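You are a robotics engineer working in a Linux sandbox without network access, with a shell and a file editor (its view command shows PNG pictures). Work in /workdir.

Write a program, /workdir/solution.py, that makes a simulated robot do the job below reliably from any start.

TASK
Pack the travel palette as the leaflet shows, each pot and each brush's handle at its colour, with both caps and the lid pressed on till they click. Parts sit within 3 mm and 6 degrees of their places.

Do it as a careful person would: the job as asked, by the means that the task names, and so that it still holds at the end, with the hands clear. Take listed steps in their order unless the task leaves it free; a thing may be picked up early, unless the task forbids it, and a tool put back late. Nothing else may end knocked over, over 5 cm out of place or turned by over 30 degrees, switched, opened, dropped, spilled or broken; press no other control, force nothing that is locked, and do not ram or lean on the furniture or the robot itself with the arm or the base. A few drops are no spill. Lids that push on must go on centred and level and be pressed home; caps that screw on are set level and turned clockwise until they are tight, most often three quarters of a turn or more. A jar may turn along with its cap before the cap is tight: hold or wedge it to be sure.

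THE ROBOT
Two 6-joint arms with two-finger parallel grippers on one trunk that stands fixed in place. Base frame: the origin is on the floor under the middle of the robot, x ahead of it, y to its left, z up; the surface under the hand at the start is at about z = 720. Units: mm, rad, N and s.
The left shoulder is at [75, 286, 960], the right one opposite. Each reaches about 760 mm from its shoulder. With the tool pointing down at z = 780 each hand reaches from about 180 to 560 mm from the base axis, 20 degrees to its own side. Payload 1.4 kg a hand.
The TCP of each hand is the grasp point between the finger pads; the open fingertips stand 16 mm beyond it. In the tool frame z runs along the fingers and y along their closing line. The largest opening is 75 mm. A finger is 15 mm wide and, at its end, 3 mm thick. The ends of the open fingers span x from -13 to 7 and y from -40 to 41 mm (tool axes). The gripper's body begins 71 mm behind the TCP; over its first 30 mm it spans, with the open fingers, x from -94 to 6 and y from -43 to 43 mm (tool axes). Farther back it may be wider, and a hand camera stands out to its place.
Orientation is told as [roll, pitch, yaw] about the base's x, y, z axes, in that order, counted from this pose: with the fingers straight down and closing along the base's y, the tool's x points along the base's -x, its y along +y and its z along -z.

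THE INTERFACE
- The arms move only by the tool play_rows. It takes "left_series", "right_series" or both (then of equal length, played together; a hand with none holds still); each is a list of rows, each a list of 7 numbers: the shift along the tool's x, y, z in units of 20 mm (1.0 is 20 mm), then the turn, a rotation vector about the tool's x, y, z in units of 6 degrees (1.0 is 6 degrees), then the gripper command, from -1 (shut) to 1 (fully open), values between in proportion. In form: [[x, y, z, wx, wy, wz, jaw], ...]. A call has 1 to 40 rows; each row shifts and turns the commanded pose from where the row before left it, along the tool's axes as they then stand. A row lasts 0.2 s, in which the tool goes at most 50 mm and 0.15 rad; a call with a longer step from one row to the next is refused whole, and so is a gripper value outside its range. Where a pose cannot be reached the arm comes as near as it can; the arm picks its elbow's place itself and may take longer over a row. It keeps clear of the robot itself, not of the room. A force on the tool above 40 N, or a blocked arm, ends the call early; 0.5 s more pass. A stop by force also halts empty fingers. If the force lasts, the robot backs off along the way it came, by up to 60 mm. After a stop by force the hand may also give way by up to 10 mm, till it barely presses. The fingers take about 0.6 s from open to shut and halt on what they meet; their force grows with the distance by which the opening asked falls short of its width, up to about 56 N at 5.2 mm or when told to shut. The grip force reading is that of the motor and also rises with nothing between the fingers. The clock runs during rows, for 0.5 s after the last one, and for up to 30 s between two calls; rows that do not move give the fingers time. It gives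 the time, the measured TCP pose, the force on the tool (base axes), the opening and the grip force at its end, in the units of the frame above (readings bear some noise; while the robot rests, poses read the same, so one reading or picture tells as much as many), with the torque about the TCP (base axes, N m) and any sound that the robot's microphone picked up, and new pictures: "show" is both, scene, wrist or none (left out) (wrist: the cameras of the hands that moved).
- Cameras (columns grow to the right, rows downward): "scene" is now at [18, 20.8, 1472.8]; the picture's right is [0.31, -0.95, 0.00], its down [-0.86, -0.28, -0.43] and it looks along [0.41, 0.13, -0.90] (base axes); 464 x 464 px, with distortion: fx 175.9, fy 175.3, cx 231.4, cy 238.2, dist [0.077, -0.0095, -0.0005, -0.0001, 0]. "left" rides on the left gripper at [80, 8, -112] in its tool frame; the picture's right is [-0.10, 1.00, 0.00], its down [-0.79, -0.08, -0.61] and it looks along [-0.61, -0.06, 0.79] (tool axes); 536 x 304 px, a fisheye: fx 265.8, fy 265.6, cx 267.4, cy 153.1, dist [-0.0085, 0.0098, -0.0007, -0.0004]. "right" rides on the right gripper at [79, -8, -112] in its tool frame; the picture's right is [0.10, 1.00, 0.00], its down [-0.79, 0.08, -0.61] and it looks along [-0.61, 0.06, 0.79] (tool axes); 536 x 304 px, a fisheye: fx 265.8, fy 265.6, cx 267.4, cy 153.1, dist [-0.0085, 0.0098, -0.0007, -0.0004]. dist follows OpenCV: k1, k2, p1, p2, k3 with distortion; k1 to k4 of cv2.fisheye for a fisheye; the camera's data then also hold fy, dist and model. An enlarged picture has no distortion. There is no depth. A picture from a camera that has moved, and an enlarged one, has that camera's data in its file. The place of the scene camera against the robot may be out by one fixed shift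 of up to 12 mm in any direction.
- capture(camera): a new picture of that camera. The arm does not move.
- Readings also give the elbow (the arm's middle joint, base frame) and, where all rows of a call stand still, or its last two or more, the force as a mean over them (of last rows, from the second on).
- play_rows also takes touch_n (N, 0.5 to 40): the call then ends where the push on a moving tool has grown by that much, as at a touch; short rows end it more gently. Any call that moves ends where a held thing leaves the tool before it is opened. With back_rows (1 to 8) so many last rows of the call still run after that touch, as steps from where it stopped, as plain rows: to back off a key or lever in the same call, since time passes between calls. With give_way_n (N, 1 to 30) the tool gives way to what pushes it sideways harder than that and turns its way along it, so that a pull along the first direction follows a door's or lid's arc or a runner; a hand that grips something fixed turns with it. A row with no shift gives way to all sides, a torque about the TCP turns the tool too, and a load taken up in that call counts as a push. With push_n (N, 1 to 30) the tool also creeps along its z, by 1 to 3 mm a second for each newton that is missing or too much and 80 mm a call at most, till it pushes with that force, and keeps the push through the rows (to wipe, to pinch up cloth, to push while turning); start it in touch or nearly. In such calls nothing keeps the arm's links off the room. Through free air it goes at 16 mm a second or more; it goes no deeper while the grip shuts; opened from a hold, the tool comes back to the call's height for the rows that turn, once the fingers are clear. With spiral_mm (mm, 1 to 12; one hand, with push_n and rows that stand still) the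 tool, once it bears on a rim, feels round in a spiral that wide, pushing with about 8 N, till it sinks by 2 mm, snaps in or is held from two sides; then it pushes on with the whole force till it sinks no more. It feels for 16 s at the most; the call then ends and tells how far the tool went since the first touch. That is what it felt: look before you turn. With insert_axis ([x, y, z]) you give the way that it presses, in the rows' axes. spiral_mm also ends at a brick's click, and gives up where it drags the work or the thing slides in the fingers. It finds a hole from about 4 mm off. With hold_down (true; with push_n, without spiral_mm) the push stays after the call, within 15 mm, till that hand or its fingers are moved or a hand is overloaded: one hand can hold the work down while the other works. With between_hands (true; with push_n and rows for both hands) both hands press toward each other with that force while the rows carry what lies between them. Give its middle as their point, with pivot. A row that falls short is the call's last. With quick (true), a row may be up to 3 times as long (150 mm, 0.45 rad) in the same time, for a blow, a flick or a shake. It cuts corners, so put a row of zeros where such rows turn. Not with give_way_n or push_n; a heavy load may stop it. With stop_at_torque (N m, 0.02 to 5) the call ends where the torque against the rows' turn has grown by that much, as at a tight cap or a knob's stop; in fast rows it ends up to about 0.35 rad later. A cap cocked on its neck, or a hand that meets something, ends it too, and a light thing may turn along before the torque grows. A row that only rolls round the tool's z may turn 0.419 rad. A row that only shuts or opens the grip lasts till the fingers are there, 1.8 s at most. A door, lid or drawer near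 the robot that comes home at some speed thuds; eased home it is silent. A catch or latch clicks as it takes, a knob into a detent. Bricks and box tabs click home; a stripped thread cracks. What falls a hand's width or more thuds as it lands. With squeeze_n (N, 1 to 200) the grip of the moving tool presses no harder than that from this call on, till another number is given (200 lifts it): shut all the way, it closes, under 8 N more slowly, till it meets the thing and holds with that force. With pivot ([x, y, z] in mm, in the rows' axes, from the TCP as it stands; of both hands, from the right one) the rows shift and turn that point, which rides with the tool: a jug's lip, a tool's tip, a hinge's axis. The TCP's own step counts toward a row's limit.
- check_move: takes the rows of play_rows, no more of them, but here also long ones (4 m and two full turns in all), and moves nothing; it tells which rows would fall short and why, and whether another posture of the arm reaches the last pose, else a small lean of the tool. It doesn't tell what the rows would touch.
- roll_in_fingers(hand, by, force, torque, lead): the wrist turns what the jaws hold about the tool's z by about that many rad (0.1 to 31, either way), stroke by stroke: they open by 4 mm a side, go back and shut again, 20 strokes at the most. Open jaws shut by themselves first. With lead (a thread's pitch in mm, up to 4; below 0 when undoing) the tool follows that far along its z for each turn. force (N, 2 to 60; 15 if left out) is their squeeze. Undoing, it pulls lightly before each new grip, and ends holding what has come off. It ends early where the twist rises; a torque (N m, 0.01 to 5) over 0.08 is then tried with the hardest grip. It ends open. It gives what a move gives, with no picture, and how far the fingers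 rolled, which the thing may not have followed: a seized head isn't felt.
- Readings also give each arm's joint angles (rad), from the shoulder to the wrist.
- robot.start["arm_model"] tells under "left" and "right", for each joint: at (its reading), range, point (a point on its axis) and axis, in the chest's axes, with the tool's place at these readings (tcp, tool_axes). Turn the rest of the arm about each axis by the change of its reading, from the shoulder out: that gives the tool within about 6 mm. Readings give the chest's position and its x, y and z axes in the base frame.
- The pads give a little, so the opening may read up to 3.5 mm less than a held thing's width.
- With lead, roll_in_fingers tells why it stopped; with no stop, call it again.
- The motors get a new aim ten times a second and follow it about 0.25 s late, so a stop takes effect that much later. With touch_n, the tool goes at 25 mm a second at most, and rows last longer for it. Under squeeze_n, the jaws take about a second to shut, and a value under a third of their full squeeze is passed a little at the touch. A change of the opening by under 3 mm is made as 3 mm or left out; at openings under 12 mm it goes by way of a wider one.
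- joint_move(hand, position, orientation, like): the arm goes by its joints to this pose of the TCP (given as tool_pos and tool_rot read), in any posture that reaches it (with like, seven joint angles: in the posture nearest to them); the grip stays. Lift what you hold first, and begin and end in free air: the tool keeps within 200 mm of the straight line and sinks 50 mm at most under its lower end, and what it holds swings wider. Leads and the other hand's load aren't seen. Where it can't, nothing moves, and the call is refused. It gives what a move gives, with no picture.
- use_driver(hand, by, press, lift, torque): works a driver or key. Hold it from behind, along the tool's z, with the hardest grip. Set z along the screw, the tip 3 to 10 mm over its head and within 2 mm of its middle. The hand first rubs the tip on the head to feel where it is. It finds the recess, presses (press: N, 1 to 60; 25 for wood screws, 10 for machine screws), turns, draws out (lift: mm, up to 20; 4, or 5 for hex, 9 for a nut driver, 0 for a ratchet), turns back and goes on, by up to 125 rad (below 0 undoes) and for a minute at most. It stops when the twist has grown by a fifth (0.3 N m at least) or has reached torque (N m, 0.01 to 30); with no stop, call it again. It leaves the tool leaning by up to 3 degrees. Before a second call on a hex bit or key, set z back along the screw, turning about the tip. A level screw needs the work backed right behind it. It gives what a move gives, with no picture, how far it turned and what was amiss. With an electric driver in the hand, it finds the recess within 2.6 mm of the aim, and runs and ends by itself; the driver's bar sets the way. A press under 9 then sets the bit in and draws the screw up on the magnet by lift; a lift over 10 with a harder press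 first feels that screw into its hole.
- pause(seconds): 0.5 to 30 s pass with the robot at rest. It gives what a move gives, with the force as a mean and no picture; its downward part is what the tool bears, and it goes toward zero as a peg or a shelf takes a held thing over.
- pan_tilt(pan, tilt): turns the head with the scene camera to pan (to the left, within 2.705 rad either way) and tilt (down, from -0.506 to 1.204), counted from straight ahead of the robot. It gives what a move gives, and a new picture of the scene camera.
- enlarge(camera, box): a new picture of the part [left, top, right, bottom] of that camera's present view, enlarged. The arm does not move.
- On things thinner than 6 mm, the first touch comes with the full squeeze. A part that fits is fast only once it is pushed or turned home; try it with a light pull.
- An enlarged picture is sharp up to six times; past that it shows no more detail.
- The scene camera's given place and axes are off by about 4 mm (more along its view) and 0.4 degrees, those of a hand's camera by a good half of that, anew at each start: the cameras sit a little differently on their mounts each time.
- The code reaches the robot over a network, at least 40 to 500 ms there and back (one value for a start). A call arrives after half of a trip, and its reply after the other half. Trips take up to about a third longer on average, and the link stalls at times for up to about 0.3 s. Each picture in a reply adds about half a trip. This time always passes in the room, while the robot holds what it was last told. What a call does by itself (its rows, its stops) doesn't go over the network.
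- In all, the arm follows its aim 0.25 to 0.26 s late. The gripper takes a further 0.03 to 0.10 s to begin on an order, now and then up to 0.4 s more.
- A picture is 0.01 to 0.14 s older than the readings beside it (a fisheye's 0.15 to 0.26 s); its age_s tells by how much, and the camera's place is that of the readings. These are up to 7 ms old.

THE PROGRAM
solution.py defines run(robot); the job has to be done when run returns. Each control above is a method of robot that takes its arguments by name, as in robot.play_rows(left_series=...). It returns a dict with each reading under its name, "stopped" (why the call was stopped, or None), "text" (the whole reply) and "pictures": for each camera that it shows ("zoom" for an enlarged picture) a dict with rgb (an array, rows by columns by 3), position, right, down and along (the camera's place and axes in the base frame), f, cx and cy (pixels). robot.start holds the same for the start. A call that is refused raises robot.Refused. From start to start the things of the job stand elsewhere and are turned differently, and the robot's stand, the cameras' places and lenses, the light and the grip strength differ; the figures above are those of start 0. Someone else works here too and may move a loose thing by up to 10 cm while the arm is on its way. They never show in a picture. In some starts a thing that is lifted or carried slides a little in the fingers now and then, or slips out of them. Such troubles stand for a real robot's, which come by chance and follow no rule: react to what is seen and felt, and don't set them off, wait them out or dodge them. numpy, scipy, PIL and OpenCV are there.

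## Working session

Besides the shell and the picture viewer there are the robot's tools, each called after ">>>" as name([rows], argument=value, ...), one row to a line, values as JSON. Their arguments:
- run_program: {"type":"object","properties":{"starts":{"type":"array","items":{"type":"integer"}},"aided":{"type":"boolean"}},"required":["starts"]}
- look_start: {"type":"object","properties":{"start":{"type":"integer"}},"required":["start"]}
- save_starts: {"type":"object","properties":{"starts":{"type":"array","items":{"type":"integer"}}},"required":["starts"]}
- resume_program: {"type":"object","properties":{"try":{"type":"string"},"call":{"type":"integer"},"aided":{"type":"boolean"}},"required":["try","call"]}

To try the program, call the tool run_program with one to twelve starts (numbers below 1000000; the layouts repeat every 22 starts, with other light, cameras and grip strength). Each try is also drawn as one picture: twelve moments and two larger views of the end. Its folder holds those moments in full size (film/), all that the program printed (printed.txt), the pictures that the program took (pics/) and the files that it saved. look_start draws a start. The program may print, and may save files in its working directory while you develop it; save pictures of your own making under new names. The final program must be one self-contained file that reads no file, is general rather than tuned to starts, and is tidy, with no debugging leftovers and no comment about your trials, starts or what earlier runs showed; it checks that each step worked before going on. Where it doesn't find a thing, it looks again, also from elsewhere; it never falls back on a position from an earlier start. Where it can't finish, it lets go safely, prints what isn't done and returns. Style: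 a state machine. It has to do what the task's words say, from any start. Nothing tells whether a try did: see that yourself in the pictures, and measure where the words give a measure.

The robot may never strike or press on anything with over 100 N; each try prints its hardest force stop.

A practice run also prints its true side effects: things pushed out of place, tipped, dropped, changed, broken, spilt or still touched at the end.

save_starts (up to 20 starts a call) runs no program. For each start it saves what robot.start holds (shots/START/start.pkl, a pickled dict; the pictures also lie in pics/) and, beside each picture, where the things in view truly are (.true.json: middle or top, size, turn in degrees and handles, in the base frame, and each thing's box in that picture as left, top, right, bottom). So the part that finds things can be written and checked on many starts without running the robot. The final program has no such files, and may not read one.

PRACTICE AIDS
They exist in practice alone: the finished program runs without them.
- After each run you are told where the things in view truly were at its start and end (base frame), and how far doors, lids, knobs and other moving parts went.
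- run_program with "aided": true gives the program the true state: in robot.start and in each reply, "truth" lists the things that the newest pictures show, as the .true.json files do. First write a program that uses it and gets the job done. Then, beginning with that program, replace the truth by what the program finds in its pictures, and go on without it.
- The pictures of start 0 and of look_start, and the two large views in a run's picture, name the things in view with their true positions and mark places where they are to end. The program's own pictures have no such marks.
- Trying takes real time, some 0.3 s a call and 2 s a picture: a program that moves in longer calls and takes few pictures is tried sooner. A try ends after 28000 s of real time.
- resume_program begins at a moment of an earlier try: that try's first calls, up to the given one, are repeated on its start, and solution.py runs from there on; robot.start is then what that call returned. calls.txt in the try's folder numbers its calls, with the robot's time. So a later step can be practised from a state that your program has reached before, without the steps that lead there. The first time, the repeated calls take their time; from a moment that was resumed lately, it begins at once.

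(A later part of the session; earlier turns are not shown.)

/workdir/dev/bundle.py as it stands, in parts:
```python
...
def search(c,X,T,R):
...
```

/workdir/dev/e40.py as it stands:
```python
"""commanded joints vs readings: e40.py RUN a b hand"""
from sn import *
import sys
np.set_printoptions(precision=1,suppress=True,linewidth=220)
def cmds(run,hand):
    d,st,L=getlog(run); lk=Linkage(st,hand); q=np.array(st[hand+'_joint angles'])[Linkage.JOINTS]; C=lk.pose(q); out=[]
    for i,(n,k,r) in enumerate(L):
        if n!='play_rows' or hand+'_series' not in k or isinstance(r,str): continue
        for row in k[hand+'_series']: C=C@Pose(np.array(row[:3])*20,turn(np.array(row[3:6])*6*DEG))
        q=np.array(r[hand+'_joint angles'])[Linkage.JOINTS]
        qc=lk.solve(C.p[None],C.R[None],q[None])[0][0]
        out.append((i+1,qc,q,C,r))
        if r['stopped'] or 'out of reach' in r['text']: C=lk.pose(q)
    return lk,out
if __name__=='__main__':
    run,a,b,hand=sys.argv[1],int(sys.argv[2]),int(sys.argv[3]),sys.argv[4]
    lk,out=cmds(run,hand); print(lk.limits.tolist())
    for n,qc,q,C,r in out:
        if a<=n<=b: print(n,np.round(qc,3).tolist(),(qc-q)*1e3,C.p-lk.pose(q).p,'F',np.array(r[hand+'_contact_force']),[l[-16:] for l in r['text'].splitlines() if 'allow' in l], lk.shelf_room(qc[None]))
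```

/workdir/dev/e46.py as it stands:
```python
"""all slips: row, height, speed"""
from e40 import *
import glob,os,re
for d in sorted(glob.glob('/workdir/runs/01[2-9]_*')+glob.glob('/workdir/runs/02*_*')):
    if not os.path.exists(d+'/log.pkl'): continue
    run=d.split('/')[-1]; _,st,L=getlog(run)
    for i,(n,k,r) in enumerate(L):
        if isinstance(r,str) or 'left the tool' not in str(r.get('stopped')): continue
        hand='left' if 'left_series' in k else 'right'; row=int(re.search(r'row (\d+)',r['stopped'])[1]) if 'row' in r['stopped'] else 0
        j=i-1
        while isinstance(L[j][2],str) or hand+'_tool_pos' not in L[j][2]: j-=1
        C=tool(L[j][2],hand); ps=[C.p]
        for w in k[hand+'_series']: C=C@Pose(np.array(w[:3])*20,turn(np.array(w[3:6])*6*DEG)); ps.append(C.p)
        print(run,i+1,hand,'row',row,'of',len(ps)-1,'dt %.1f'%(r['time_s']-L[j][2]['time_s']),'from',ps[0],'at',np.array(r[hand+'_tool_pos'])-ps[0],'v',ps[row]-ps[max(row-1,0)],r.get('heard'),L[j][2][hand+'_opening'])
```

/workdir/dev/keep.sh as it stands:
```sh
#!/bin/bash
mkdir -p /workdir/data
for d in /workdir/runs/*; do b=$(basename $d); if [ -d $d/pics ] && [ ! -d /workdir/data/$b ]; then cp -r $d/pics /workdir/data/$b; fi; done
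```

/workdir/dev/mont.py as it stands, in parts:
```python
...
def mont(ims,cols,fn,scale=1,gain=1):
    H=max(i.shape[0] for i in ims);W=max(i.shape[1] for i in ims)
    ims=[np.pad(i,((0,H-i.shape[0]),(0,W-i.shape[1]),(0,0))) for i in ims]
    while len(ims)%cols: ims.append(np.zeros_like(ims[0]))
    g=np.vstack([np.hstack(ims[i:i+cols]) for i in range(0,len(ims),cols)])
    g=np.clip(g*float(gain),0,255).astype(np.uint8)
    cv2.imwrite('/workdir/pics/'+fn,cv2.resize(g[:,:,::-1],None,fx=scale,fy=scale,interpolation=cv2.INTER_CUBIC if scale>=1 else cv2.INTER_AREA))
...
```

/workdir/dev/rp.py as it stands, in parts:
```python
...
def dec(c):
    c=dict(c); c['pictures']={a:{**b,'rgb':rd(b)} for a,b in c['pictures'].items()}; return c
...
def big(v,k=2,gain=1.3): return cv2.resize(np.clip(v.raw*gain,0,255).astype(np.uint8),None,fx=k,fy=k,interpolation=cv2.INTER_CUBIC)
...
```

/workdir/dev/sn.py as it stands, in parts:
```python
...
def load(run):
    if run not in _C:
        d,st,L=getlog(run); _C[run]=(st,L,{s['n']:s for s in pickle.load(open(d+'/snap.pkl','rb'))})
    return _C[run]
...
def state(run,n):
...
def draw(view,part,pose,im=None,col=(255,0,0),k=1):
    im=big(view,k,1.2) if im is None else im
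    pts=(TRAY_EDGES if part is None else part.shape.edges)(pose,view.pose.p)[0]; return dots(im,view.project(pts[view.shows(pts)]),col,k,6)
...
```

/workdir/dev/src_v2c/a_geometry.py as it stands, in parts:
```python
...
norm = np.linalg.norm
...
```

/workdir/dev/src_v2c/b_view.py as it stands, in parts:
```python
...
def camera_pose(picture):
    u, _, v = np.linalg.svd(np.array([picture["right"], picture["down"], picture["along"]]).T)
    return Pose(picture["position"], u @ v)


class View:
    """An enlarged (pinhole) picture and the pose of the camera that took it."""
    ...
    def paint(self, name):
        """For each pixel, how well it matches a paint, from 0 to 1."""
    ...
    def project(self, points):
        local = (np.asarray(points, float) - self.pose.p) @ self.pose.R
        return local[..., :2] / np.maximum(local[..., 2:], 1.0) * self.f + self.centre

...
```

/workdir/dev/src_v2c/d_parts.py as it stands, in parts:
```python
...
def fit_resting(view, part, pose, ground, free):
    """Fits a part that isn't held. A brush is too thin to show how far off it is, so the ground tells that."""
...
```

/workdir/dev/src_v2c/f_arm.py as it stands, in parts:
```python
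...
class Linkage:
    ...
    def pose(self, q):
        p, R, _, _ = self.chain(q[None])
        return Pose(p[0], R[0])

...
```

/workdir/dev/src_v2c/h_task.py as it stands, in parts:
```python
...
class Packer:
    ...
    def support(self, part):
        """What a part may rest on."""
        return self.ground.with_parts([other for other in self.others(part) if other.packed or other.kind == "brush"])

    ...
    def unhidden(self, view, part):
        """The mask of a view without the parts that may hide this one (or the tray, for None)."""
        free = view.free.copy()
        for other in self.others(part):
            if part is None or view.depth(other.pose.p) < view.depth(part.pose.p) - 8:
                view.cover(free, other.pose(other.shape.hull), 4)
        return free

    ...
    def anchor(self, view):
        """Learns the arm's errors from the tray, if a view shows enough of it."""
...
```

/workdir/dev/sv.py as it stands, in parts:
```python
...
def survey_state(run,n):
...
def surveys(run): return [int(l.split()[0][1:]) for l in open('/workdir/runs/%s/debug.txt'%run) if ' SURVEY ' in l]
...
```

```bash
cd /workdir/dev; ./keep.sh; for s in 454 455; do echo == $s; grep -n "titanium" ../runs/022_start$s/debug.txt | head -3; awk '/PLAN titanium/{f=1} f' ../runs/022_start$s/debug.txt | cut -c1-170 | head -60; done; cat sn.py; cat t16.py; cat lib.py
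```

```text
== 454
120:#373 626s PLAN titanium white pot left -59/24>59/24 final
129:Trouble in verify: the titanium white pot isn't where it was put
131:  OFF titanium white pot [ 270.7 -281.9   19.6   90.     0. ]
#373 626s PLAN titanium white pot left -59/24>59/24 final
  #375 track A0 s0.88 c0.91 [-1.2  0.4  0. ] z747.3 tilt0
  #378 track A0 s0.91 c0.90 [-0.3 -0.3 -0. ] z747.3 tilt0
  #381 lower from [0. 0.] to [ 0.5 -0.9 -0.1 -0.1 -0. ] gap -1.2 F 1.1
  #382 grasp open 32.8 [-3.4  0.  -3.5 -0.1 -0.1 -0.2]
  #384 inspect 1 held [-3.6 -0.2 -4.8 -0.2 -0.  -0.2] to go [  1.9   3.  -43.1   0.4  -0.5   0.5] misfit 3.9
  #387 inspect 1 held [-3.4 -0.2 -5.  -0.2 -0.  -0.2] to go [  0.3   0.6 -14.6   0.1   0.   -0.1] misfit 0.8
  #393 lower from [0.3 0.6] to [ 0.6  0.1  0.  -0.   0. ] gap 2.7 F 8.8
  #398 track A1 NONE
Trouble in verify: the titanium white pot isn't where it was put
#406 SURVEY tray [412.9 228.3 729. ] lost [] packed 7
  OFF titanium white pot [ 270.7 -281.9   19.6   90.     0. ]
#406 681s PLAN titanium white pot left 9/32>-59/32 [ 294.1 -101.7  745.9]
  #408 track A0 NONE
Trouble in approach: the titanium white pot isn't where it was
#415 SURVEY tray [412.9 228.3 729. ] lost [] packed 7
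  OFF titanium white pot [-28.6   5.8  23.1  90.    0. ]
#415 737s PLAN titanium white pot left 11/-35>-96/47 [274.1  -1.8 749.2]
  #417 track A1 NONE
Trouble in approach: the titanium white pot isn't where it was
#424 SURVEY tray [412.9 228.3 729. ] lost [] packed 7
  OFF titanium white pot [ 133.8 -187.4   23.1   90.     0. ]
  #426 track A1 s0.41 c0.64 [  5.8 -16.3   0. ] z772.1 tilt90
#426 SEEK titanium white pot choose
#426 809s PLAN titanium white pot left -81/0>59/0 [274.1  -1.8 745.9]
  #428 track A1 NONE
Trouble in approach: the titanium white pot isn't where it was
#435 SURVEY tray [412.9 228.3 729. ] lost [] packed 7
  OFF titanium white pot [105.  -32.6  12.3  90.    0. ]
#435 837s PLAN titanium white pot left -13/9>-120/9 [ 294.1 -101.7  745.9]
  #437 track A1 NONE
Trouble in approach: the titanium white pot isn't where it was
#444 SURVEY tray [412.9 228.3 729. ] lost [] packed 7
  OFF titanium white pot [  31.4 -183.7   13.5    0.     0. ]
#444 883s PLAN titanium white pot left -24/9>48/9 final
  #446 track A1 s0.54 c0.74 [226.3  85.1   2.5] z765.0 tilt14
#446 901s PLAN titanium white pot left -12/19>-84/24 [274.1  -1.8 747.2]
  #448 track A0 NONE
Trouble in approach: the titanium white pot isn't where it was
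#455 SURVEY tray [412.9 228.3 729. ] lost [] packed 7
  OFF titanium white pot [ 134.  -187.1   23.1   90.     0. ]
  #457 track A1 s0.41 c0.65 [ -3.9 -11.7  14.7] z786.8 tilt86
#457 SEEK titanium white pot choose
#457 963s PLAN titanium white pot left -78/0>59/0 [274.1  -1.8 745.9]
  #459 track A1 NONE
Trouble in approach: the titanium white pot isn't where it was
#466 SURVEY tray [412.9 228.3 729. ] lost [] packed 7
  OFF titanium white pot [251.3  58.5   6.6 112.9   0. ]
Not done: titanium white pot, white pot cap, blue pot cap, short flat brush, fan blender brush, sable brush, lid
END calls 467 time 989 cpu 409 packed 7
== 455
104:#314 564s PLAN titanium white pot left -59/14>59/14 final
113:Trouble in verify: the titanium white pot isn't where it was put
115:  OFF titanium white pot [ 333.  -325.1  -11.9   90.     0. ]
#314 564s PLAN titanium white pot left -59/14>59/14 final
  #316 track A0 s0.83 c0.91 [-0.4  0.8  0. ] z747.3 tilt0
  #319 track A0 s0.89 c0.90 [-1.  -0.4  0. ] z747.3 tilt0
  #323 lower from [0. 0.] to [-1.2  1.9  0.5  0.   0. ] gap 0.0 F 0.2
  #324 grasp open 32.5 [ 0.6  0.  -1.7  0.   0.2  0.1]
  #326 inspect 1 held [-0.1 -0.1 -1.5 -0.2  0.2  0.1] to go [ -1.1   3.3 -40.3  -0.1  -0.2   0.4] misfit 3.5
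  #331 inspect 1 held [ 0.3 -0.2 -1.8 -0.3  0.2  0.1] to go [  0.6  -0.3 -14.5  -0.2  -0.3  -0. ] misfit 0.9
  #338 lower from [ 0.6 -0.3] to [-0.5  0.5 -0.2 -0.2 -0.1] gap 1.9 F 6.9
  #343 track A1 NONE
Trouble in verify: the titanium white pot isn't where it was put
#351 SURVEY tray [413.9 276.6 729. ] lost [] packed 7
  OFF titanium white pot [ 333.  -325.1  -11.9   90.     0. ]
  #353 track A0 s0.48 c0.72 [ 1.  -0.5 -0. ] z737.1 tilt90
#353 SEEK titanium white pot choose
  #355 track A0 s0.50 c0.71 [ 0.2 -0.3 -0. ] z737.1 tilt90
#355 SEEK titanium white pot choose
  #357 track A0 s0.50 c0.72 [ 0.4  0.  -0. ] z737.1 tilt90
#357 SEEK titanium white pot choose
  #359 track A0 s0.48 c0.70 [ 0.1  0.4 -0. ] z737.1 tilt90
#359 SEEK titanium white pot choose
  #361 track A0 s0.51 c0.72 [ 0.5 -0.1  0. ] z737.1 tilt90
#361 SEEK titanium white pot choose
Not done: titanium white pot, white pot cap, blue pot cap, short flat brush, fan blender brush, sable brush, lid
END calls 363 time 804 cpu 408 packed 7
"""Rebuild wrist views from snap.pkl (v2) for offline tests."""
from lib import *
from rp import getlog,dec
class FR:
    class Refused(Exception): pass
    def __init__(s,st): s.start=st
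    def enlarge(s,**k): return {'pictures':{'zoom':s.pic}}
_C={}
def load(run):
    if run not in _C:
        d,st,L=getlog(run); _C[run]=(st,L,{s['n']:s for s in pickle.load(open(d+'/snap.pkl','rb'))})
    return _C[run]
def PP(x): return None if x is None else Pose(*x)
def state(run,n):
    st,L,S=load(run); s=S[n]; fr=FR(st); P=Packer(fr); P.board=PP(s['board']); P.set_tray(PP(s['tray']))
    for p,x in zip(P.parts,s['parts']): p.pose=PP(x[0]); p.packed,p.clicked,p.lost=x[1:]
    P.part=None if s['part'] is None else P.parts[s['part']]; P.held=PP(s['held'])
    P.arm=arm=P.arms[s['hand']=='right']; arm.mount=PP(s['mount']); arm.opening=s['opening']; arm.balance=s['balance']; arm.calibrated=s['calibrated']
    if s['move']: P.move=Move(arm,*map(PP,s['move'][:3]),s['move'][3],50)
    arm.q=s['q']; arm.lash=s['lash']; arm.take_joints(arm.q); ix=np.arange(len(arm.errors)) if len(s['errors'])==len(arm.errors) else np.r_[0:30,42:51,54,55]; arm.errors[ix]=s['errors']; arm.doubt*=1e-6; arm.doubt[np.ix_(ix,ix)]=s['doubt']; arm.take_joints=lambda *a: None
    fr.pic=dec(L[n-1][2])['pictures']['zoom']
    return P,arm,arm.look(CLOSE),s
def draw(view,part,pose,im=None,col=(255,0,0),k=1):
    im=big(view,k,1.2) if im is None else im
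    pts=(TRAY_EDGES if part is None else part.shape.edges)(pose,view.pose.p)[0]; return dots(im,view.project(pts[view.shows(pts)]),col,k,6)
def truth_of(s,part):
    for k,t in s['truth'].items():
        if k==part.name or (part.kind=='lid' and 'lid' in k): return t
def show(items,cols=3,scale=1):
    """items: (run,n); draws the expected part (red) and tray (green)"""
    ims=[]
    for run,n in items:
        P,arm,v,s=state(run,n); im=draw(v,None,P.tray,col=(0,255,0))
        if P.part and P.part.pose: draw(v,P.part,arm.tool@P.held if P.held else P.part.pose,im)
        ims.append(lab(im,'%s #%d'%(run,n)))
    mont(ims,cols,'m.png',scale=scale)
if __name__=='__main__':
    show([(sys.argv[1],int(n)) for n in sys.argv[2:]],cols=min(3,len(sys.argv)-2))
"""All track() calls against truth; prints the bad ones.  args: RUN or RUN:n:n"""
from sv import *
for a in sys.argv[1:]:
    run=a.split(':')[0]; st,L,S=load(run); out=[]; N=0; t0=time.time()
    for n in [int(x) for x in a.split(':')[1:]] or S:
        s=S[n]; w=s['where']
        if 'track' not in w: continue
        P,arm,v,s=state(run,n); T=dict(s['truth']); T.setdefault('palette tray',dict(centre=[*(np.round((P.board.p[:2]-[15,30])/50)*50+[15,30]),742],yaw=-90))
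        k=[x for x in w if x in('approach','grasp','verify','seek')][0]; b=off(P,T,P.part); N+=1
        if norm(b[:3])>120: continue
        ok=P.track(6 if k=='grasp' else 8 if k=='verify' and P.move.final else 22); e=off(P,T,P.part)
        if not ok or norm(e[:3])>5 or abs(e[3]-e[4])>8 or ':' in a: out.append('%d%s %s:%.0f,%.0f,%.0f t%.0f/%.0f%s'%(n,k[0].upper(),P.part.paint[:3]+P.part.kind[0],*e,'' if ok else ' NONE'))
    print(run,N,'%.0fs'%(time.time()-t0),' | '.join(out),flush=True)
import glob,pickle,time,sys
exec(''.join(open(f).read() for f in sorted(glob.glob('/workdir/dev/src/*.py'))))
from mont import *
np.set_printoptions(precision=2,suppress=True,linewidth=200)
R010=[110,111,114,115,116,117,119,120,124,128,129,130]
def dots(im,px,col=(255,0,0),k=2,r=8):
    for u in px:
        if np.abs(u).max()<1e4: cv2.circle(im,tuple(((u*k+(k-1)/2)*8).astype(int)),r,col,-1,cv2.LINE_AA,3)
    return im
def big(v,k=2,gain=1.3): return cv2.resize(np.clip(v.raw*gain,0,255).astype(np.uint8),None,fx=k,fy=k,interpolation=cv2.INTER_CUBIC)
def tool(r,h): return Pose(r[h+'_tool_pos'],Rotation.from_euler('xyz',r[h+'_tool_rot']).as_matrix()@TOOL_DOWN)
```

```bash
cd /workdir/dev; cat > s1.py <<'E'
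from sn import *
ims=[]
for run,n in [('022_start454',398),('022_start455',343)]:
    P,arm,v,s=state(run,n); ims.append(lab(big(v,1,1.0),run)); P.anchor(v); im=draw(v,None,P.tray,col=(0,255,0)); draw(v,P.part,P.part.pose,im); ims.append(im)
    w=np.uint8(v.paint('white')*255); ims.append(np.dstack([w]*3))
mont(ims,3,'m.png',scale=1)
E
OMP_NUM_THREADS=1 python s1.py; cat e45.py; OMP_NUM_THREADS=1 python e45.py 022_start454:398 022_start455:343
```

```text
from sn import *
import lib
np.set_printoptions(precision=1,suppress=True,linewidth=220)
ims=[]
for a in sys.argv[1:]:
    run,n=a.split(':'); P,arm,v,s=state(run,int(n)); part=P.part
    free,ground=P.unhidden(v,part),P.support(part); known=part.pose; slack=22
    print(a,known.p,truth_of(s,part)['centre'],s['truth']['palette tray']['centre'],P.tray.p,'free',free.mean())
    poses=[known]+ground.stances(part,known.p,9)
    rs=[ground.rested(part,p,v.pose.p) for p in poses]
    im=big(v,1,1.3); im[free==0]//=3
    for k,(q,p) in enumerate(match_colours(v,part,rs,slack,free)[:7]):
        r=ground.rested(part,p,v.pose.p); f=fit_resting(v,part,r,ground,free)
        print('  %.2f'%q,p.p-known.p,'tilt %.0f'%np.degrees(angle_between(p.axis,Z)),r.p-known.p,f.pose.p-known.p,'s%.2f c%.2f'%(f.support,f.colour))
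    q,p=match_colours(v,part,[known],slack,free)[0]; r=ground.rested(part,p,v.pose.p)
    for st in (p,r):
        f=fit_resting(v,part,st,ground,free); print(' upright %.2f'%q,st.p-known.p,f.pose.p-known.p,'s%.2f c%.2f'%(f.support,f.colour))
    ims+=[draw(v,part,p,im,(0,255,255)),np.uint8(np.dstack([v.paint(part.paint),v.paint('white'),v.paint('white')])*255)]
mont(ims,4,'m.png',scale=.7)
022_start454:398 [337.9 350.8 751.7] [341.0, 353.0, 749.0] [415.0, 230.0, 742.0] [412.9 228.3 729. ] free 0.7451757072844731
  0.51 [21.8 -6.1 12.1] tilt 90 [24.2 -3.6  9.4] [24.2 -3.4  7.5] s0.24 c0.50
  0.51 [21.8 -6.1 12.1] tilt 90 [24.2 -3.6  9.4] [24.9 -2.6  8.9] s0.20 c0.45
  0.49 [21.7 -6.2 12.2] tilt 90 [24.2 -3.7  9.5] [23.9 -3.9  8.6] s0.20 c0.51
  0.47 [20.5 -7.8  8.2] tilt 90 [19.4 -9.   9.5] [ 18.8 -10.7  11.7] s0.25 c0.47
  0.46 [21.3 -6.8 10.9] tilt 90 [22.5 -5.5  9.5] [21.1 -5.7 10. ] s0.26 c0.47
  0.46 [21.  -7.2  9.4] tilt 90 [21.  -7.1  9.4] [21.6 -6.9  8.2] s0.20 c0.46
  0.45 [20.5 -7.8  8.2] tilt 90 [19.4 -9.   9.5] [20.9 -8.2  8.4] s0.21 c0.48
 upright 0.42 [21.4 -6.7 12.7] [21.5 -6.7 10.7] s0.29 c0.42
 upright 0.42 [23.3 -4.7 10.6] [23.3 -4.9  9.4] s0.20 c0.44
022_start455:343 [339.5 399.6 751.7] [341.0, 402.0, 749.0] [415.0, 280.0, 742.0] [413.9 276.6 729. ] free 0.7261013031855648
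  0.70 [20.1 -8.2  5. ] tilt 90 [ 17.4 -11.    9.5] [ 17.3 -11.8  11.4] s0.19 c0.68
  0.68 [20.6 -7.5  6.2] tilt 90 [18.6 -9.6  9.5] [ 18.4 -10.    9.1] s0.25 c0.68
  0.68 [15.2 -4.7  5. ] tilt 90 [12.8 -7.5  9.4] [13.8 -6.   8.1] s0.17 c0.66
  0.67 [19.  -9.6  2.6] tilt 90 [ 15.  -13.8   9.5] [ 16.  -14.1   9.5] s0.22 c0.66
  0.67 [20.1 -7.9 -0. ] tilt 180 [ 16.1 -12.1   6.9] [ 17.2 -11.3   5.6] s0.19 c0.66
  0.66 [19.5 -6.5  6.1] tilt 90 [17.5 -8.6  9.4] [16.8 -9.1 11.8] s0.14 c0.64
  0.66 [19.  -9.6  2.6] tilt 90 [ 15.  -13.8   9.5] [ 14.3 -13.6   7.8] s0.25 c0.64
 upright 0.66 [20.4 -7.8  6.7] [20.5 -8.5  7.3] s0.21 c0.67
 upright 0.66 [ 18.  -10.3  10.6] [ 18.3 -10.8  10.2] s0.15 c0.66
```

View /workdir/pics/m.png

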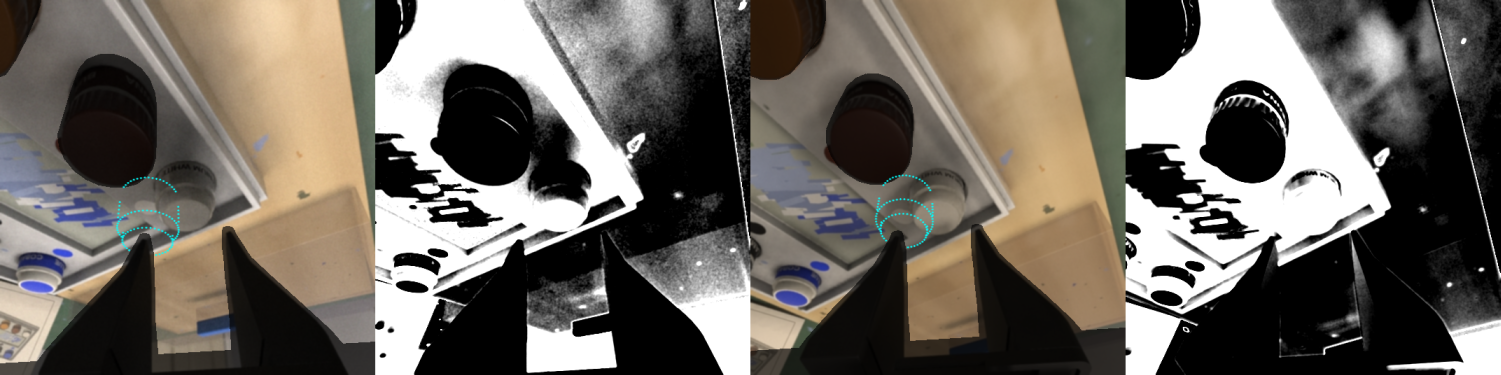

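```bash
cd /workdir/dev; cat sv.py; cat > s1.py <<'E'
from sn import *
ims=[]
for run,n in [('022_start454',398),('022_start455',343)]:
    P,arm,v,s=state(run,n); P.anchor(v); part=P.part
    c=v.project(part.pose.p).astype(int); 
    im=big(v,3,2.2); im2=draw(v,part,part.pose,im.copy(),k=3)
    sl=np.s_[3*(c[1]-65):3*(c[1]+65),3*(c[0]-65):3*(c[0]+65)]
    ims+=[im[sl],im2[sl]]
    free=P.unhidden(v,part); f=fit_resting(v,part,part.pose,P.support(part),free); print(f.support,f.colour,f.matched,f.pose.p-part.pose.p)
    st,L,S=load(run)
    for k in range(n,n+8):
        if L[k][0]=='enlarge' and L[k][1]['camera']=='scene':
            pic=dec(L[k][2])['pictures']['zoom']; w=View(pic,camera_pose(pic)); c=w.project(part.pose.p).astype(int); print(pic['rgb'].shape,c)
            ims.append(big(w,3,1.1)[3*(c[1]-65):3*(c[1]+65),3*(c[0]-65):3*(c[0]+65)]); break
mont(ims,3,'m.png',scale=1)
E
OMP_NUM_THREADS=1 python s1.py
```

```text
"""Rebuild the head views of the survey that ended at call n."""
from sn import *
def survey_state(run,n):
    st,L,S=load(run); fr=FR(st); P=Packer(fr); P.stow=lambda *a: None; it=iter([l for l in L[:8] if l[0]!='play_rows'])
    fr.pan_tilt=fr.enlarge=lambda **k: dec(next(it)[2])
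    P.find_tray(); prev=[k for k in S if k<n]
    if prev:
        s=S[max(prev)]; P.set_tray(PP(s['tray']))
        for p,x in zip(P.parts,s['parts']): p.pose=PP(x[0]); p.packed,p.clicked,p.lost=x[1:]
        if 'verify' in s['where'] and s['move'][3]: P.parts[s['part']].packed=True
    T={t['name']:t for t in st['truth']}
    for m in L[:n]:
        if not isinstance(m[2],str): T.update({t['name']:t for t in m[2].get('truth') or []})
    if 'palette tray' not in T: T['palette tray']=dict(centre=[*(np.round((P.board.p[:2]-[15,30])/50)*50+[15,30]),742],yaw=-90)
    def rewind(): 
        it=iter(L[n-3:n]); fr.enlarge=lambda **k: dec(next(it)[2])
    rewind(); V=[P.head.look(P.board,a) for a in SURVEY_AREAS]; rewind()
    return P,V,T
def off(P,T,p,pose=None):
    t=T.get('travel palette lid' if p.kind=='lid' else p.name); c=T['palette tray']; pose=pose or p.pose
    if t is None: return np.zeros(5)
    return np.r_[P.tray.inv(pose.p)-Pose([*c['centre'][:2],729],turn(Z*(c['yaw']+90)*DEG)).inv(np.array(t['centre'],float))-Z*16*(p.kind=='lid'),np.degrees(angle_between(pose.axis,Z)),t['tilt']]
def surveys(run): return [int(l.split()[0][1:]) for l in open('/workdir/runs/%s/debug.txt'%run) if ' SURVEY ' in l]
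if __name__=='__main__':
    for a in sys.argv[1:]:
        run=a.split(':')[0]
        for n in [int(x) for x in a.split(':')[1:]] or surveys(run):
            P,V,T=survey_state(run,n); was=[p.packed for p in P.parts]; t0=time.time(); P.survey(); out=[]
            for p,w in zip(P.parts,was):
                k=p.paint+p.kind
                if w and not p.packed: out.append('UNPACK '+k)
                if p.lost: out.append('LOST '+k); continue
                e=off(P,T,p)
                if norm(e[:3])>(14 if p.slim else 7) or abs(e[3]-e[4])>14: out.append(k+' %.0f,%.0f,%.0f t%.0f/%.0f'%tuple(e))
            if out or ':' in a: print(run[-7:],n,'%.0fs'%(time.time()-t0),' | '.join(out),flush=True)
0.660377358490566 -0.3229915499687195 70 [ 0.99  1.31 -0.52]
(464, 464, 3) [107 225]
0.5462962962962963 0.49661633372306824 59 [ 1.02 -0.52  0.45]
(464, 464, 3) [107 210]
```

View /workdir/pics/m.png

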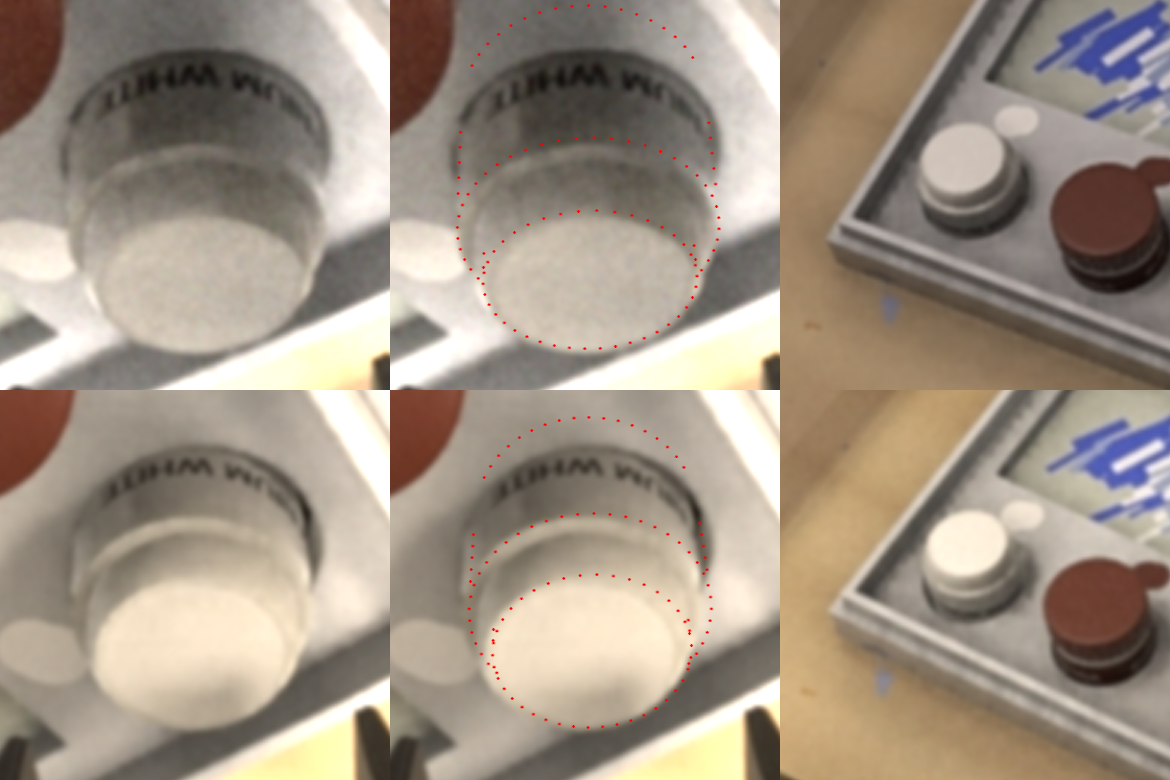

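```bash
cd /workdir/dev; cat > a11.py <<'E'
import glob,re,sys,numpy as np,collections
D=collections.defaultdict(list)
for f in sorted(sum([glob.glob('/workdir/runs/%s_*/debug.txt'%r) for r in sys.argv[1:]],[])):
    name=None; held=False; final=False
    for l in open(f):
        m=re.search(r'PLAN (.*) (left|right) ',l)
        if m: name=m[1]; held=False; final='final' in l
        if ' grasp open' in l and 'REPLAN' not in l: held=True
        if l.startswith('Trouble'): name=None
        m=re.search(r'track A\d s([\d.]+) c([-\d.]+)',l)
        if m and name: D[name,'home' if held and final else 'loose'].append((float(m[1]),float(m[2])))
for k in sorted(D,key=lambda k:k[::-1]):
    a=np.array(D[k]); print('%-22s %-6s n%3d'%(*k,len(a)),'s',np.percentile(a[:,0],[0,3,10,50]).round(2),'c',np.percentile(a[:,1],[0,3,10,50]).round(2),'sum',np.percentile(a.sum(1),[0,3,10,50]).round(2))
E
python a11.py 020 021 022; ls ../data | tr '\n' ' '; cat rp.py | head -40
```

```text
blue pot cap           home   n 33 s [0.88 0.88 0.89 0.92] c [0.53 0.76 0.78 0.81] sum [1.42 1.66 1.69 1.73]
burnt sienna pot       home   n 35 s [0.58 0.64 0.66 0.73] c [0.13 0.17 0.34 0.55] sum [0.86 0.98 1.06 1.25]
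cadmium red pot        home   n 36 s [0.64 0.65 0.66 0.7 ] c [0.42 0.43 0.46 0.55] sum [1.12 1.12 1.15 1.24]
cobalt blue pot        home   n 35 s [0.59 0.66 0.68 0.73] c [0.54 0.55 0.61 0.72] sum [1.14 1.2  1.31 1.43]
fan blender brush      home   n 41 s [0.81 0.82 0.84 0.89] c [0.46 0.47 0.51 0.58] sum [1.27 1.35 1.39 1.46]
lamp black pot         home   n 36 s [0.58 0.66 0.7  0.75] c [0.58 0.6  0.63 0.72] sum [1.31 1.31 1.33 1.48]
lemon yellow pot       home   n 35 s [0.62 0.64 0.64 0.69] c [0.37 0.55 0.57 0.62] sum [1.07 1.24 1.25 1.33]
lid                    home   n 31 s [0.88 0.89 0.89 0.96] c [0.74 0.78 0.78 0.81] sum [1.63 1.68 1.7  1.77]
raw sienna pot         home   n 35 s [0.6  0.63 0.66 0.72] c [0.29 0.41 0.42 0.52] sum [1.04 1.11 1.13 1.23]
sable brush            home   n 46 s [0.78 0.82 0.86 0.91] c [0.26 0.27 0.45 0.52] sum [1.09 1.15 1.32 1.43]
sap green pot          home   n 36 s [0.62 0.63 0.66 0.71] c [0.37 0.38 0.44 0.52] sum [1.06 1.08 1.14 1.21]
short flat brush       home   n 40 s [0.78 0.8  0.85 0.92] c [0.14 0.15 0.26 0.48] sum [1.01 1.07 1.18 1.34]
titanium white pot     home   n 33 s [0.57 0.59 0.62 0.7 ] c [0.18 0.25 0.39 0.56] sum [0.8  0.9  1.01 1.28]
white pot cap          home   n 34 s [0.63 0.74 0.8  0.9 ] c [0.56 0.56 0.57 0.58] sum [1.21 1.38 1.4  1.48]
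blue pot cap           loose  n128 s [0.81 0.87 0.92 0.96] c [0.73 0.76 0.79 0.84] sum [1.58 1.69 1.73 1.79]
burnt sienna pot       loose  n104 s [0.67 0.77 0.79 0.9 ] c [-0.14  0.18  0.35  0.6 ] sum [0.75 1.05 1.25 1.5 ]
cadmium red pot        loose  n121 s [0.47 0.81 0.87 0.92] c [0.   0.29 0.37 0.57] sum [0.84 1.15 1.24 1.48]
cobalt blue pot        loose  n122 s [0.4  0.76 0.78 0.87] c [0.6  0.67 0.68 0.72] sum [1.21 1.47 1.5  1.59]
fan blender brush      loose  n 83 s [0.68 0.72 0.75 0.84] c [0.38 0.42 0.48 0.57] sum [1.13 1.19 1.28 1.42]
lamp black pot         loose  n199 s [0.57 0.75 0.78 0.89] c [0.05 0.29 0.51 0.66] sum [0.62 1.18 1.39 1.54]
lemon yellow pot       loose  n107 s [0.64 0.73 0.79 0.93] c [0.58 0.7  0.73 0.76] sum [1.29 1.52 1.59 1.68]
lid                    loose  n 64 s [0.91 0.92 0.93 0.95] c [0.69 0.7  0.71 0.74] sum [1.63 1.64 1.66 1.68]
raw sienna pot         loose  n143 s [0.71 0.77 0.8  0.9 ] c [0.17 0.24 0.41 0.61] sum [0.98 1.06 1.26 1.52]
sable brush            loose  n 77 s [0.61 0.69 0.73 0.84] c [0.4  0.49 0.53 0.64] sum [1.25 1.28 1.32 1.46]
sap green pot          loose  n141 s [0.72 0.77 0.8  0.89] c [0.14 0.52 0.67 0.74] sum [0.98 1.42 1.53 1.61]
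short flat brush       loose  n 80 s [0.69 0.71 0.78 0.87] c [0.16 0.23 0.34 0.49] sum [1.06 1.13 1.23 1.35]
titanium white pot     loose  n123 s [0.54 0.72 0.8  0.88] c [0.74 0.81 0.84 0.89] sum [1.28 1.59 1.67 1.76]
white pot cap          loose  n142 s [0.47 0.59 0.87 0.96] c [0.51 0.74 0.83 0.91] sum [1.23 1.43 1.69 1.85]
002_start1 018_start10 018_start13 018_start20 018_start4 018_start6 018_start7 019_start0 019_start12 019_start17 019_start3 019_start8 019_start9 020_start220 020_start223 020_start224 020_start225 020_start226 020_start228 020_start229 020_start230 020_start231 020_start232 020_start235 020_start239 021_start221 021_start222 021_start225 021_start227 021_start228 021_start233 021_start234 021_start236 021_start237 021_start238 021_start240 021_start241 022_start440 022_start441 022_start443 022_start444 022_start446 022_start449 022_start450 022_start451 022_start453 022_start454 022_start455 022_start459 """replay(run, upto): re-runs a try's own solution.py on its logged replies; returns its globals."""
import glob,pickle,cv2,numpy as np,io,contextlib,sys
from mont import mont,lab
class Stop(BaseException): pass
def getlog(run):
    d=sorted(glob.glob('/workdir/runs/%s'%run))[-1]; st,L=pickle.load(open(d+'/log.pkl','rb'))
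    fs=[f for f in sorted(glob.glob(d+'/pics/*.png') or glob.glob(d.replace('/runs/','/data/')+'/*.png'),key=lambda f:int(f.split('/')[-1].split('_')[0])) if '/000_' not in f]
    for l in L:
        if not isinstance(l[2],str):
            for p in l[2]['pictures'].values(): p['file']=fs.pop(0) if fs else None
    return d,st,L
def rd(b):
    im=np.ascontiguousarray(cv2.imread(b['file'])[:,:,::-1]); assert int(im.sum())==b['rgb'],b['file']; return im
def dec(c):
    c=dict(c); c['pictures']={a:{**b,'rgb':rd(b)} for a,b in c['pictures'].items()}; return c
class Fake:
    replay=1
    class Refused(Exception): pass
    def __init__(s,st,L,upto): s.start=st; s.L=L; s.i=0; s.upto=upto
    def __getattr__(s,name):
        def call(**k):
            if s.i>=min(s.upto,len(s.L)): raise Stop
            n,_,c=s.L[s.i]; s.i+=1
            if n!=name: print('DIVERGED at',s.i,n,name,file=sys.stderr); raise Stop
            if isinstance(c,str): raise s.Refused(c)
            return dec(c)
        return call
def replay(run,upto=10**9,hook=None,quiet=True,new=False):
    d,st,L=getlog(run); G={'__name__':'sol'}
    src=''.join(open(f).read() for f in sorted(glob.glob('/workdir/dev/src/*.py'))+['/workdir/dev/z_debug.py']) if new else open(d+'/solution.py').read()
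    import types; m=types.ModuleType('sol'); sys.modules['sol']=m; G=m.__dict__
    exec(compile(src,'sol','exec'),G); G['VIEWS']={}; f=Fake(st,L,upto); init=G['View'].__init__
    def vi(s,*a,**k): init(s,*a,**k); s.n=f.i; G['VIEWS'][f.i]=s; [G['VIEWS'].pop(k) for k in list(G['VIEWS'])[:-4]]
    G['View'].__init__=vi; G['FAKE']=f
    if hook: hook(G)
    try:
        with contextlib.redirect_stdout(io.StringIO() if quiet else sys.stdout): G['run'](f)
    except Stop: pass
    return G
def dots(im,px,col=(255,0,0),k=2,r=8):
```

```bash
cd /workdir/dev; cat > s2.py <<'E'
from sv import *
ims=[]
for run,n in [('022_start454',406),('021_start221',None),('020_start225',None)]:
    ss=surveys(run); print(run,ss)
    P0,V0,T=survey_state(run,ss[0]); P,V,T=survey_state(run,n or ss[2])
    for a,b in list(zip(V0,V))[:2]:
        r=np.median(b.tones/a.tones,axis=(0,1)); d=norm(cv2.GaussianBlur(b.tones-a.tones*r,(0,0),1),axis=2); print(r,np.percentile(d,[50,75,90]),(a.pose-b.pose))
        ims+=[big(b,1,1.1),np.uint8(np.dstack([d*10]*3).clip(0,255))]
mont(ims,4,'m.png',scale=.8)
E
OMP_NUM_THREADS=1 python s2.py; cat x4.py; cat a8.py; OMP_NUM_THREADS=1 python e46.py | cut -c1-220 | tail -30
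```

```text
022_start454 [9, 406, 415, 424, 435, 444, 455, 466]
[1. 1. 1.] [ 1.3   2.36 13.47] [ 0.  0.  0.  0. -0.  0.]
[1. 1. 1.] [ 1.63  3.36 29.11] [0. 0. 0. 0. 0. 0.]
021_start221 [9, 182, 202, 217, 232, 247, 262, 277, 292, 305, 320, 338, 357]
[1. 1. 1.] [0.67 1.11 1.98] [0. 0. 0. 0. 0. 0.]
[1. 1. 1.] [ 0.94  1.78 13.91] [0. 0. 0. 0. 0. 0.]
020_start225 [9, 475, 494, 512, 1220]
[1. 1. 1.] [ 1.21  3.03 36.31] [0. 0. 0. 0. 0. 0.]
[1. 1. 1.] [ 1.74  7.4  44.87] [0. 0. 0. 0. 0. 0.]
# dev only: drops parts on purpose to practise the recovery
_rng = np.random.default_rng(); _DROP = {'on': False, 'n': {}}
_tv = Packer.travel
def _travel(P, pose):
    k = P.part and P.part.name
    if P.held is not None and P.move.place is not P.move.source and _DROP['n'].get(k, 0) < 1:
        _DROP['on'] = True; _DROP['n'][k] = 1; P.troubles -= 1
    _tv(P, pose)
Packer.travel = _travel
_pl = Arm.play
def _play(s, wishes, **k):
    if _DROP['on']:
        _DROP['on'] = False; n = min(int(_rng.integers(4, 9) if _rng.random() < .65 else _rng.integers(4, len(wishes) + 1)), len(wishes) - 1)
        _pl(s, wishes[:n]); s.least_opening = None; s.jaw = 2 * (s.opening + 5) / FULL_OPENING - 1; _pl(s, (wishes + wishes[-1:])[n:n + 2])
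        s.jaw = -1.0; _pl(s, [s.wish] * 3); print('DROPPED', PK.part.name, n, len(wishes), s.tool.p)
        raise Trouble('dropped')
    _pl(s, wishes, **k)
Arm.play = _play
def _main(P):
    ch = Packer.choose; skipped = []
    def choose(s):
        p = next((p for p in s.parts if not p.packed), None)
        if p and p.attempts >= 10:
            t = s.robot.truth.get('travel palette lid' if p.kind == 'lid' else p.name)
            print('Not d GAVE UP', p.name, t['centre'], t['tilt'], t['yaw']); p.packed = True; skipped.append(p)
        for p in skipped: p.packed = True
        return ch(s)
    Packer.choose = choose
    P.run()
"""Drop outcomes."""
import pickle,numpy as np,sys,glob,re
for d in sorted(glob.glob('/workdir/runs/%s*'%sys.argv[1])):
    st,L=pickle.load(open(d+'/log.pkl','rb')); lines=open(d+'/debug.txt').read().splitlines(); print('==',d[-8:])
    for i,l in enumerate(lines):
        if not l.startswith('DROPPED'): continue
        name=re.match(r'DROPPED (\D+) \d',l)[1]; j=next(k for k in range(i,len(lines)) if 'SURVEY' in lines[k]); n=int(lines[j].split()[0][1:]); T={}
        for m in L[:n]:
            if not isinstance(m[2],str): T.update({t['name']:t for t in m[2].get('truth') or []})
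        t=T.get('travel palette lid' if name=='lid' else name); ev=''
        for x in lines[j:]:
            if x.startswith('DROPPED') or ' PLAN ' in x and name not in x: break
            for k,c in ((' PLAN ','P'),('SEEK','S'),('Trouble','T'),(' NOT ','N'),(' ok ','+'),('CRASH','!'),('OFF '+name,'o'),("'%s'"%name,'L'),('GAVE UP','X'),('AGAIN','a')): ev+=c*(k in x)
        print(' #%d'%n,name[-14:],(np.array(t['centre'])-[*T['palette tray']['centre'][:2],0]).astype(int),'t%d y%d'%(t['tilt'],t['yaw']),ev)
016_start5 111 right row 9 of 26 dt 2.9 from [ 271.  -135.9  753.7] at [-0.2 -0.3 85.4] v [ -2.3   9.2 -12.1] None 34.0
016_start5 127 right row 8 of 26 dt 3.5 from [ 277.8 -187.2  752.5] at [ 3.1  1.8 65.7] v [ 1.   4.5 -4.9] None 33.8
017_start19 286 left row 8 of 25 dt 3.5 from [324.9   1.  760.5] at [13.3 22.3 48.7] v [ 6.5 11.7  0.1] None 33.9
017_start2 334 right row 8 of 24 dt 2.6 from [ 414.6 -213.1  761.3] at [ 6.5  9.  68.9] v [12.2 27.8 -0.2] None 33.9
019_start17 621 left row 10 of 31 dt 3.9 from [ 342.  -178.3  762. ] at [48.7 55.8 68. ] v [19.4 26.8  2.4] None 32.7
020_start223 698 left row 8 of 29 dt 3.2 from [464.9 446.6 779.5] at [-1.2 -3.3 96.8] v [-1.9 -0.8 17.3] None 13.8
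020_start224 210 left row 14 of 27 dt 4.8 from [ 442.8 -131.   771.6] at [117.5 189.2  61. ] v [12.  30.7 -0.5] None 33.0
021_start221 174 left row 12 of 30 dt 3.7 from [276.3 -35.5 761.7] at [65.6 42.2 63.4] v [13.  10.4 -0.2] thud, thud 33.0
021_start233 163 right row 8 of 18 dt 2.9 from [ 348.6 -264.2  759.6] at [ 4.6 30.4 49.5] v [ 1.2 28.8  0.6] None 32.7
```

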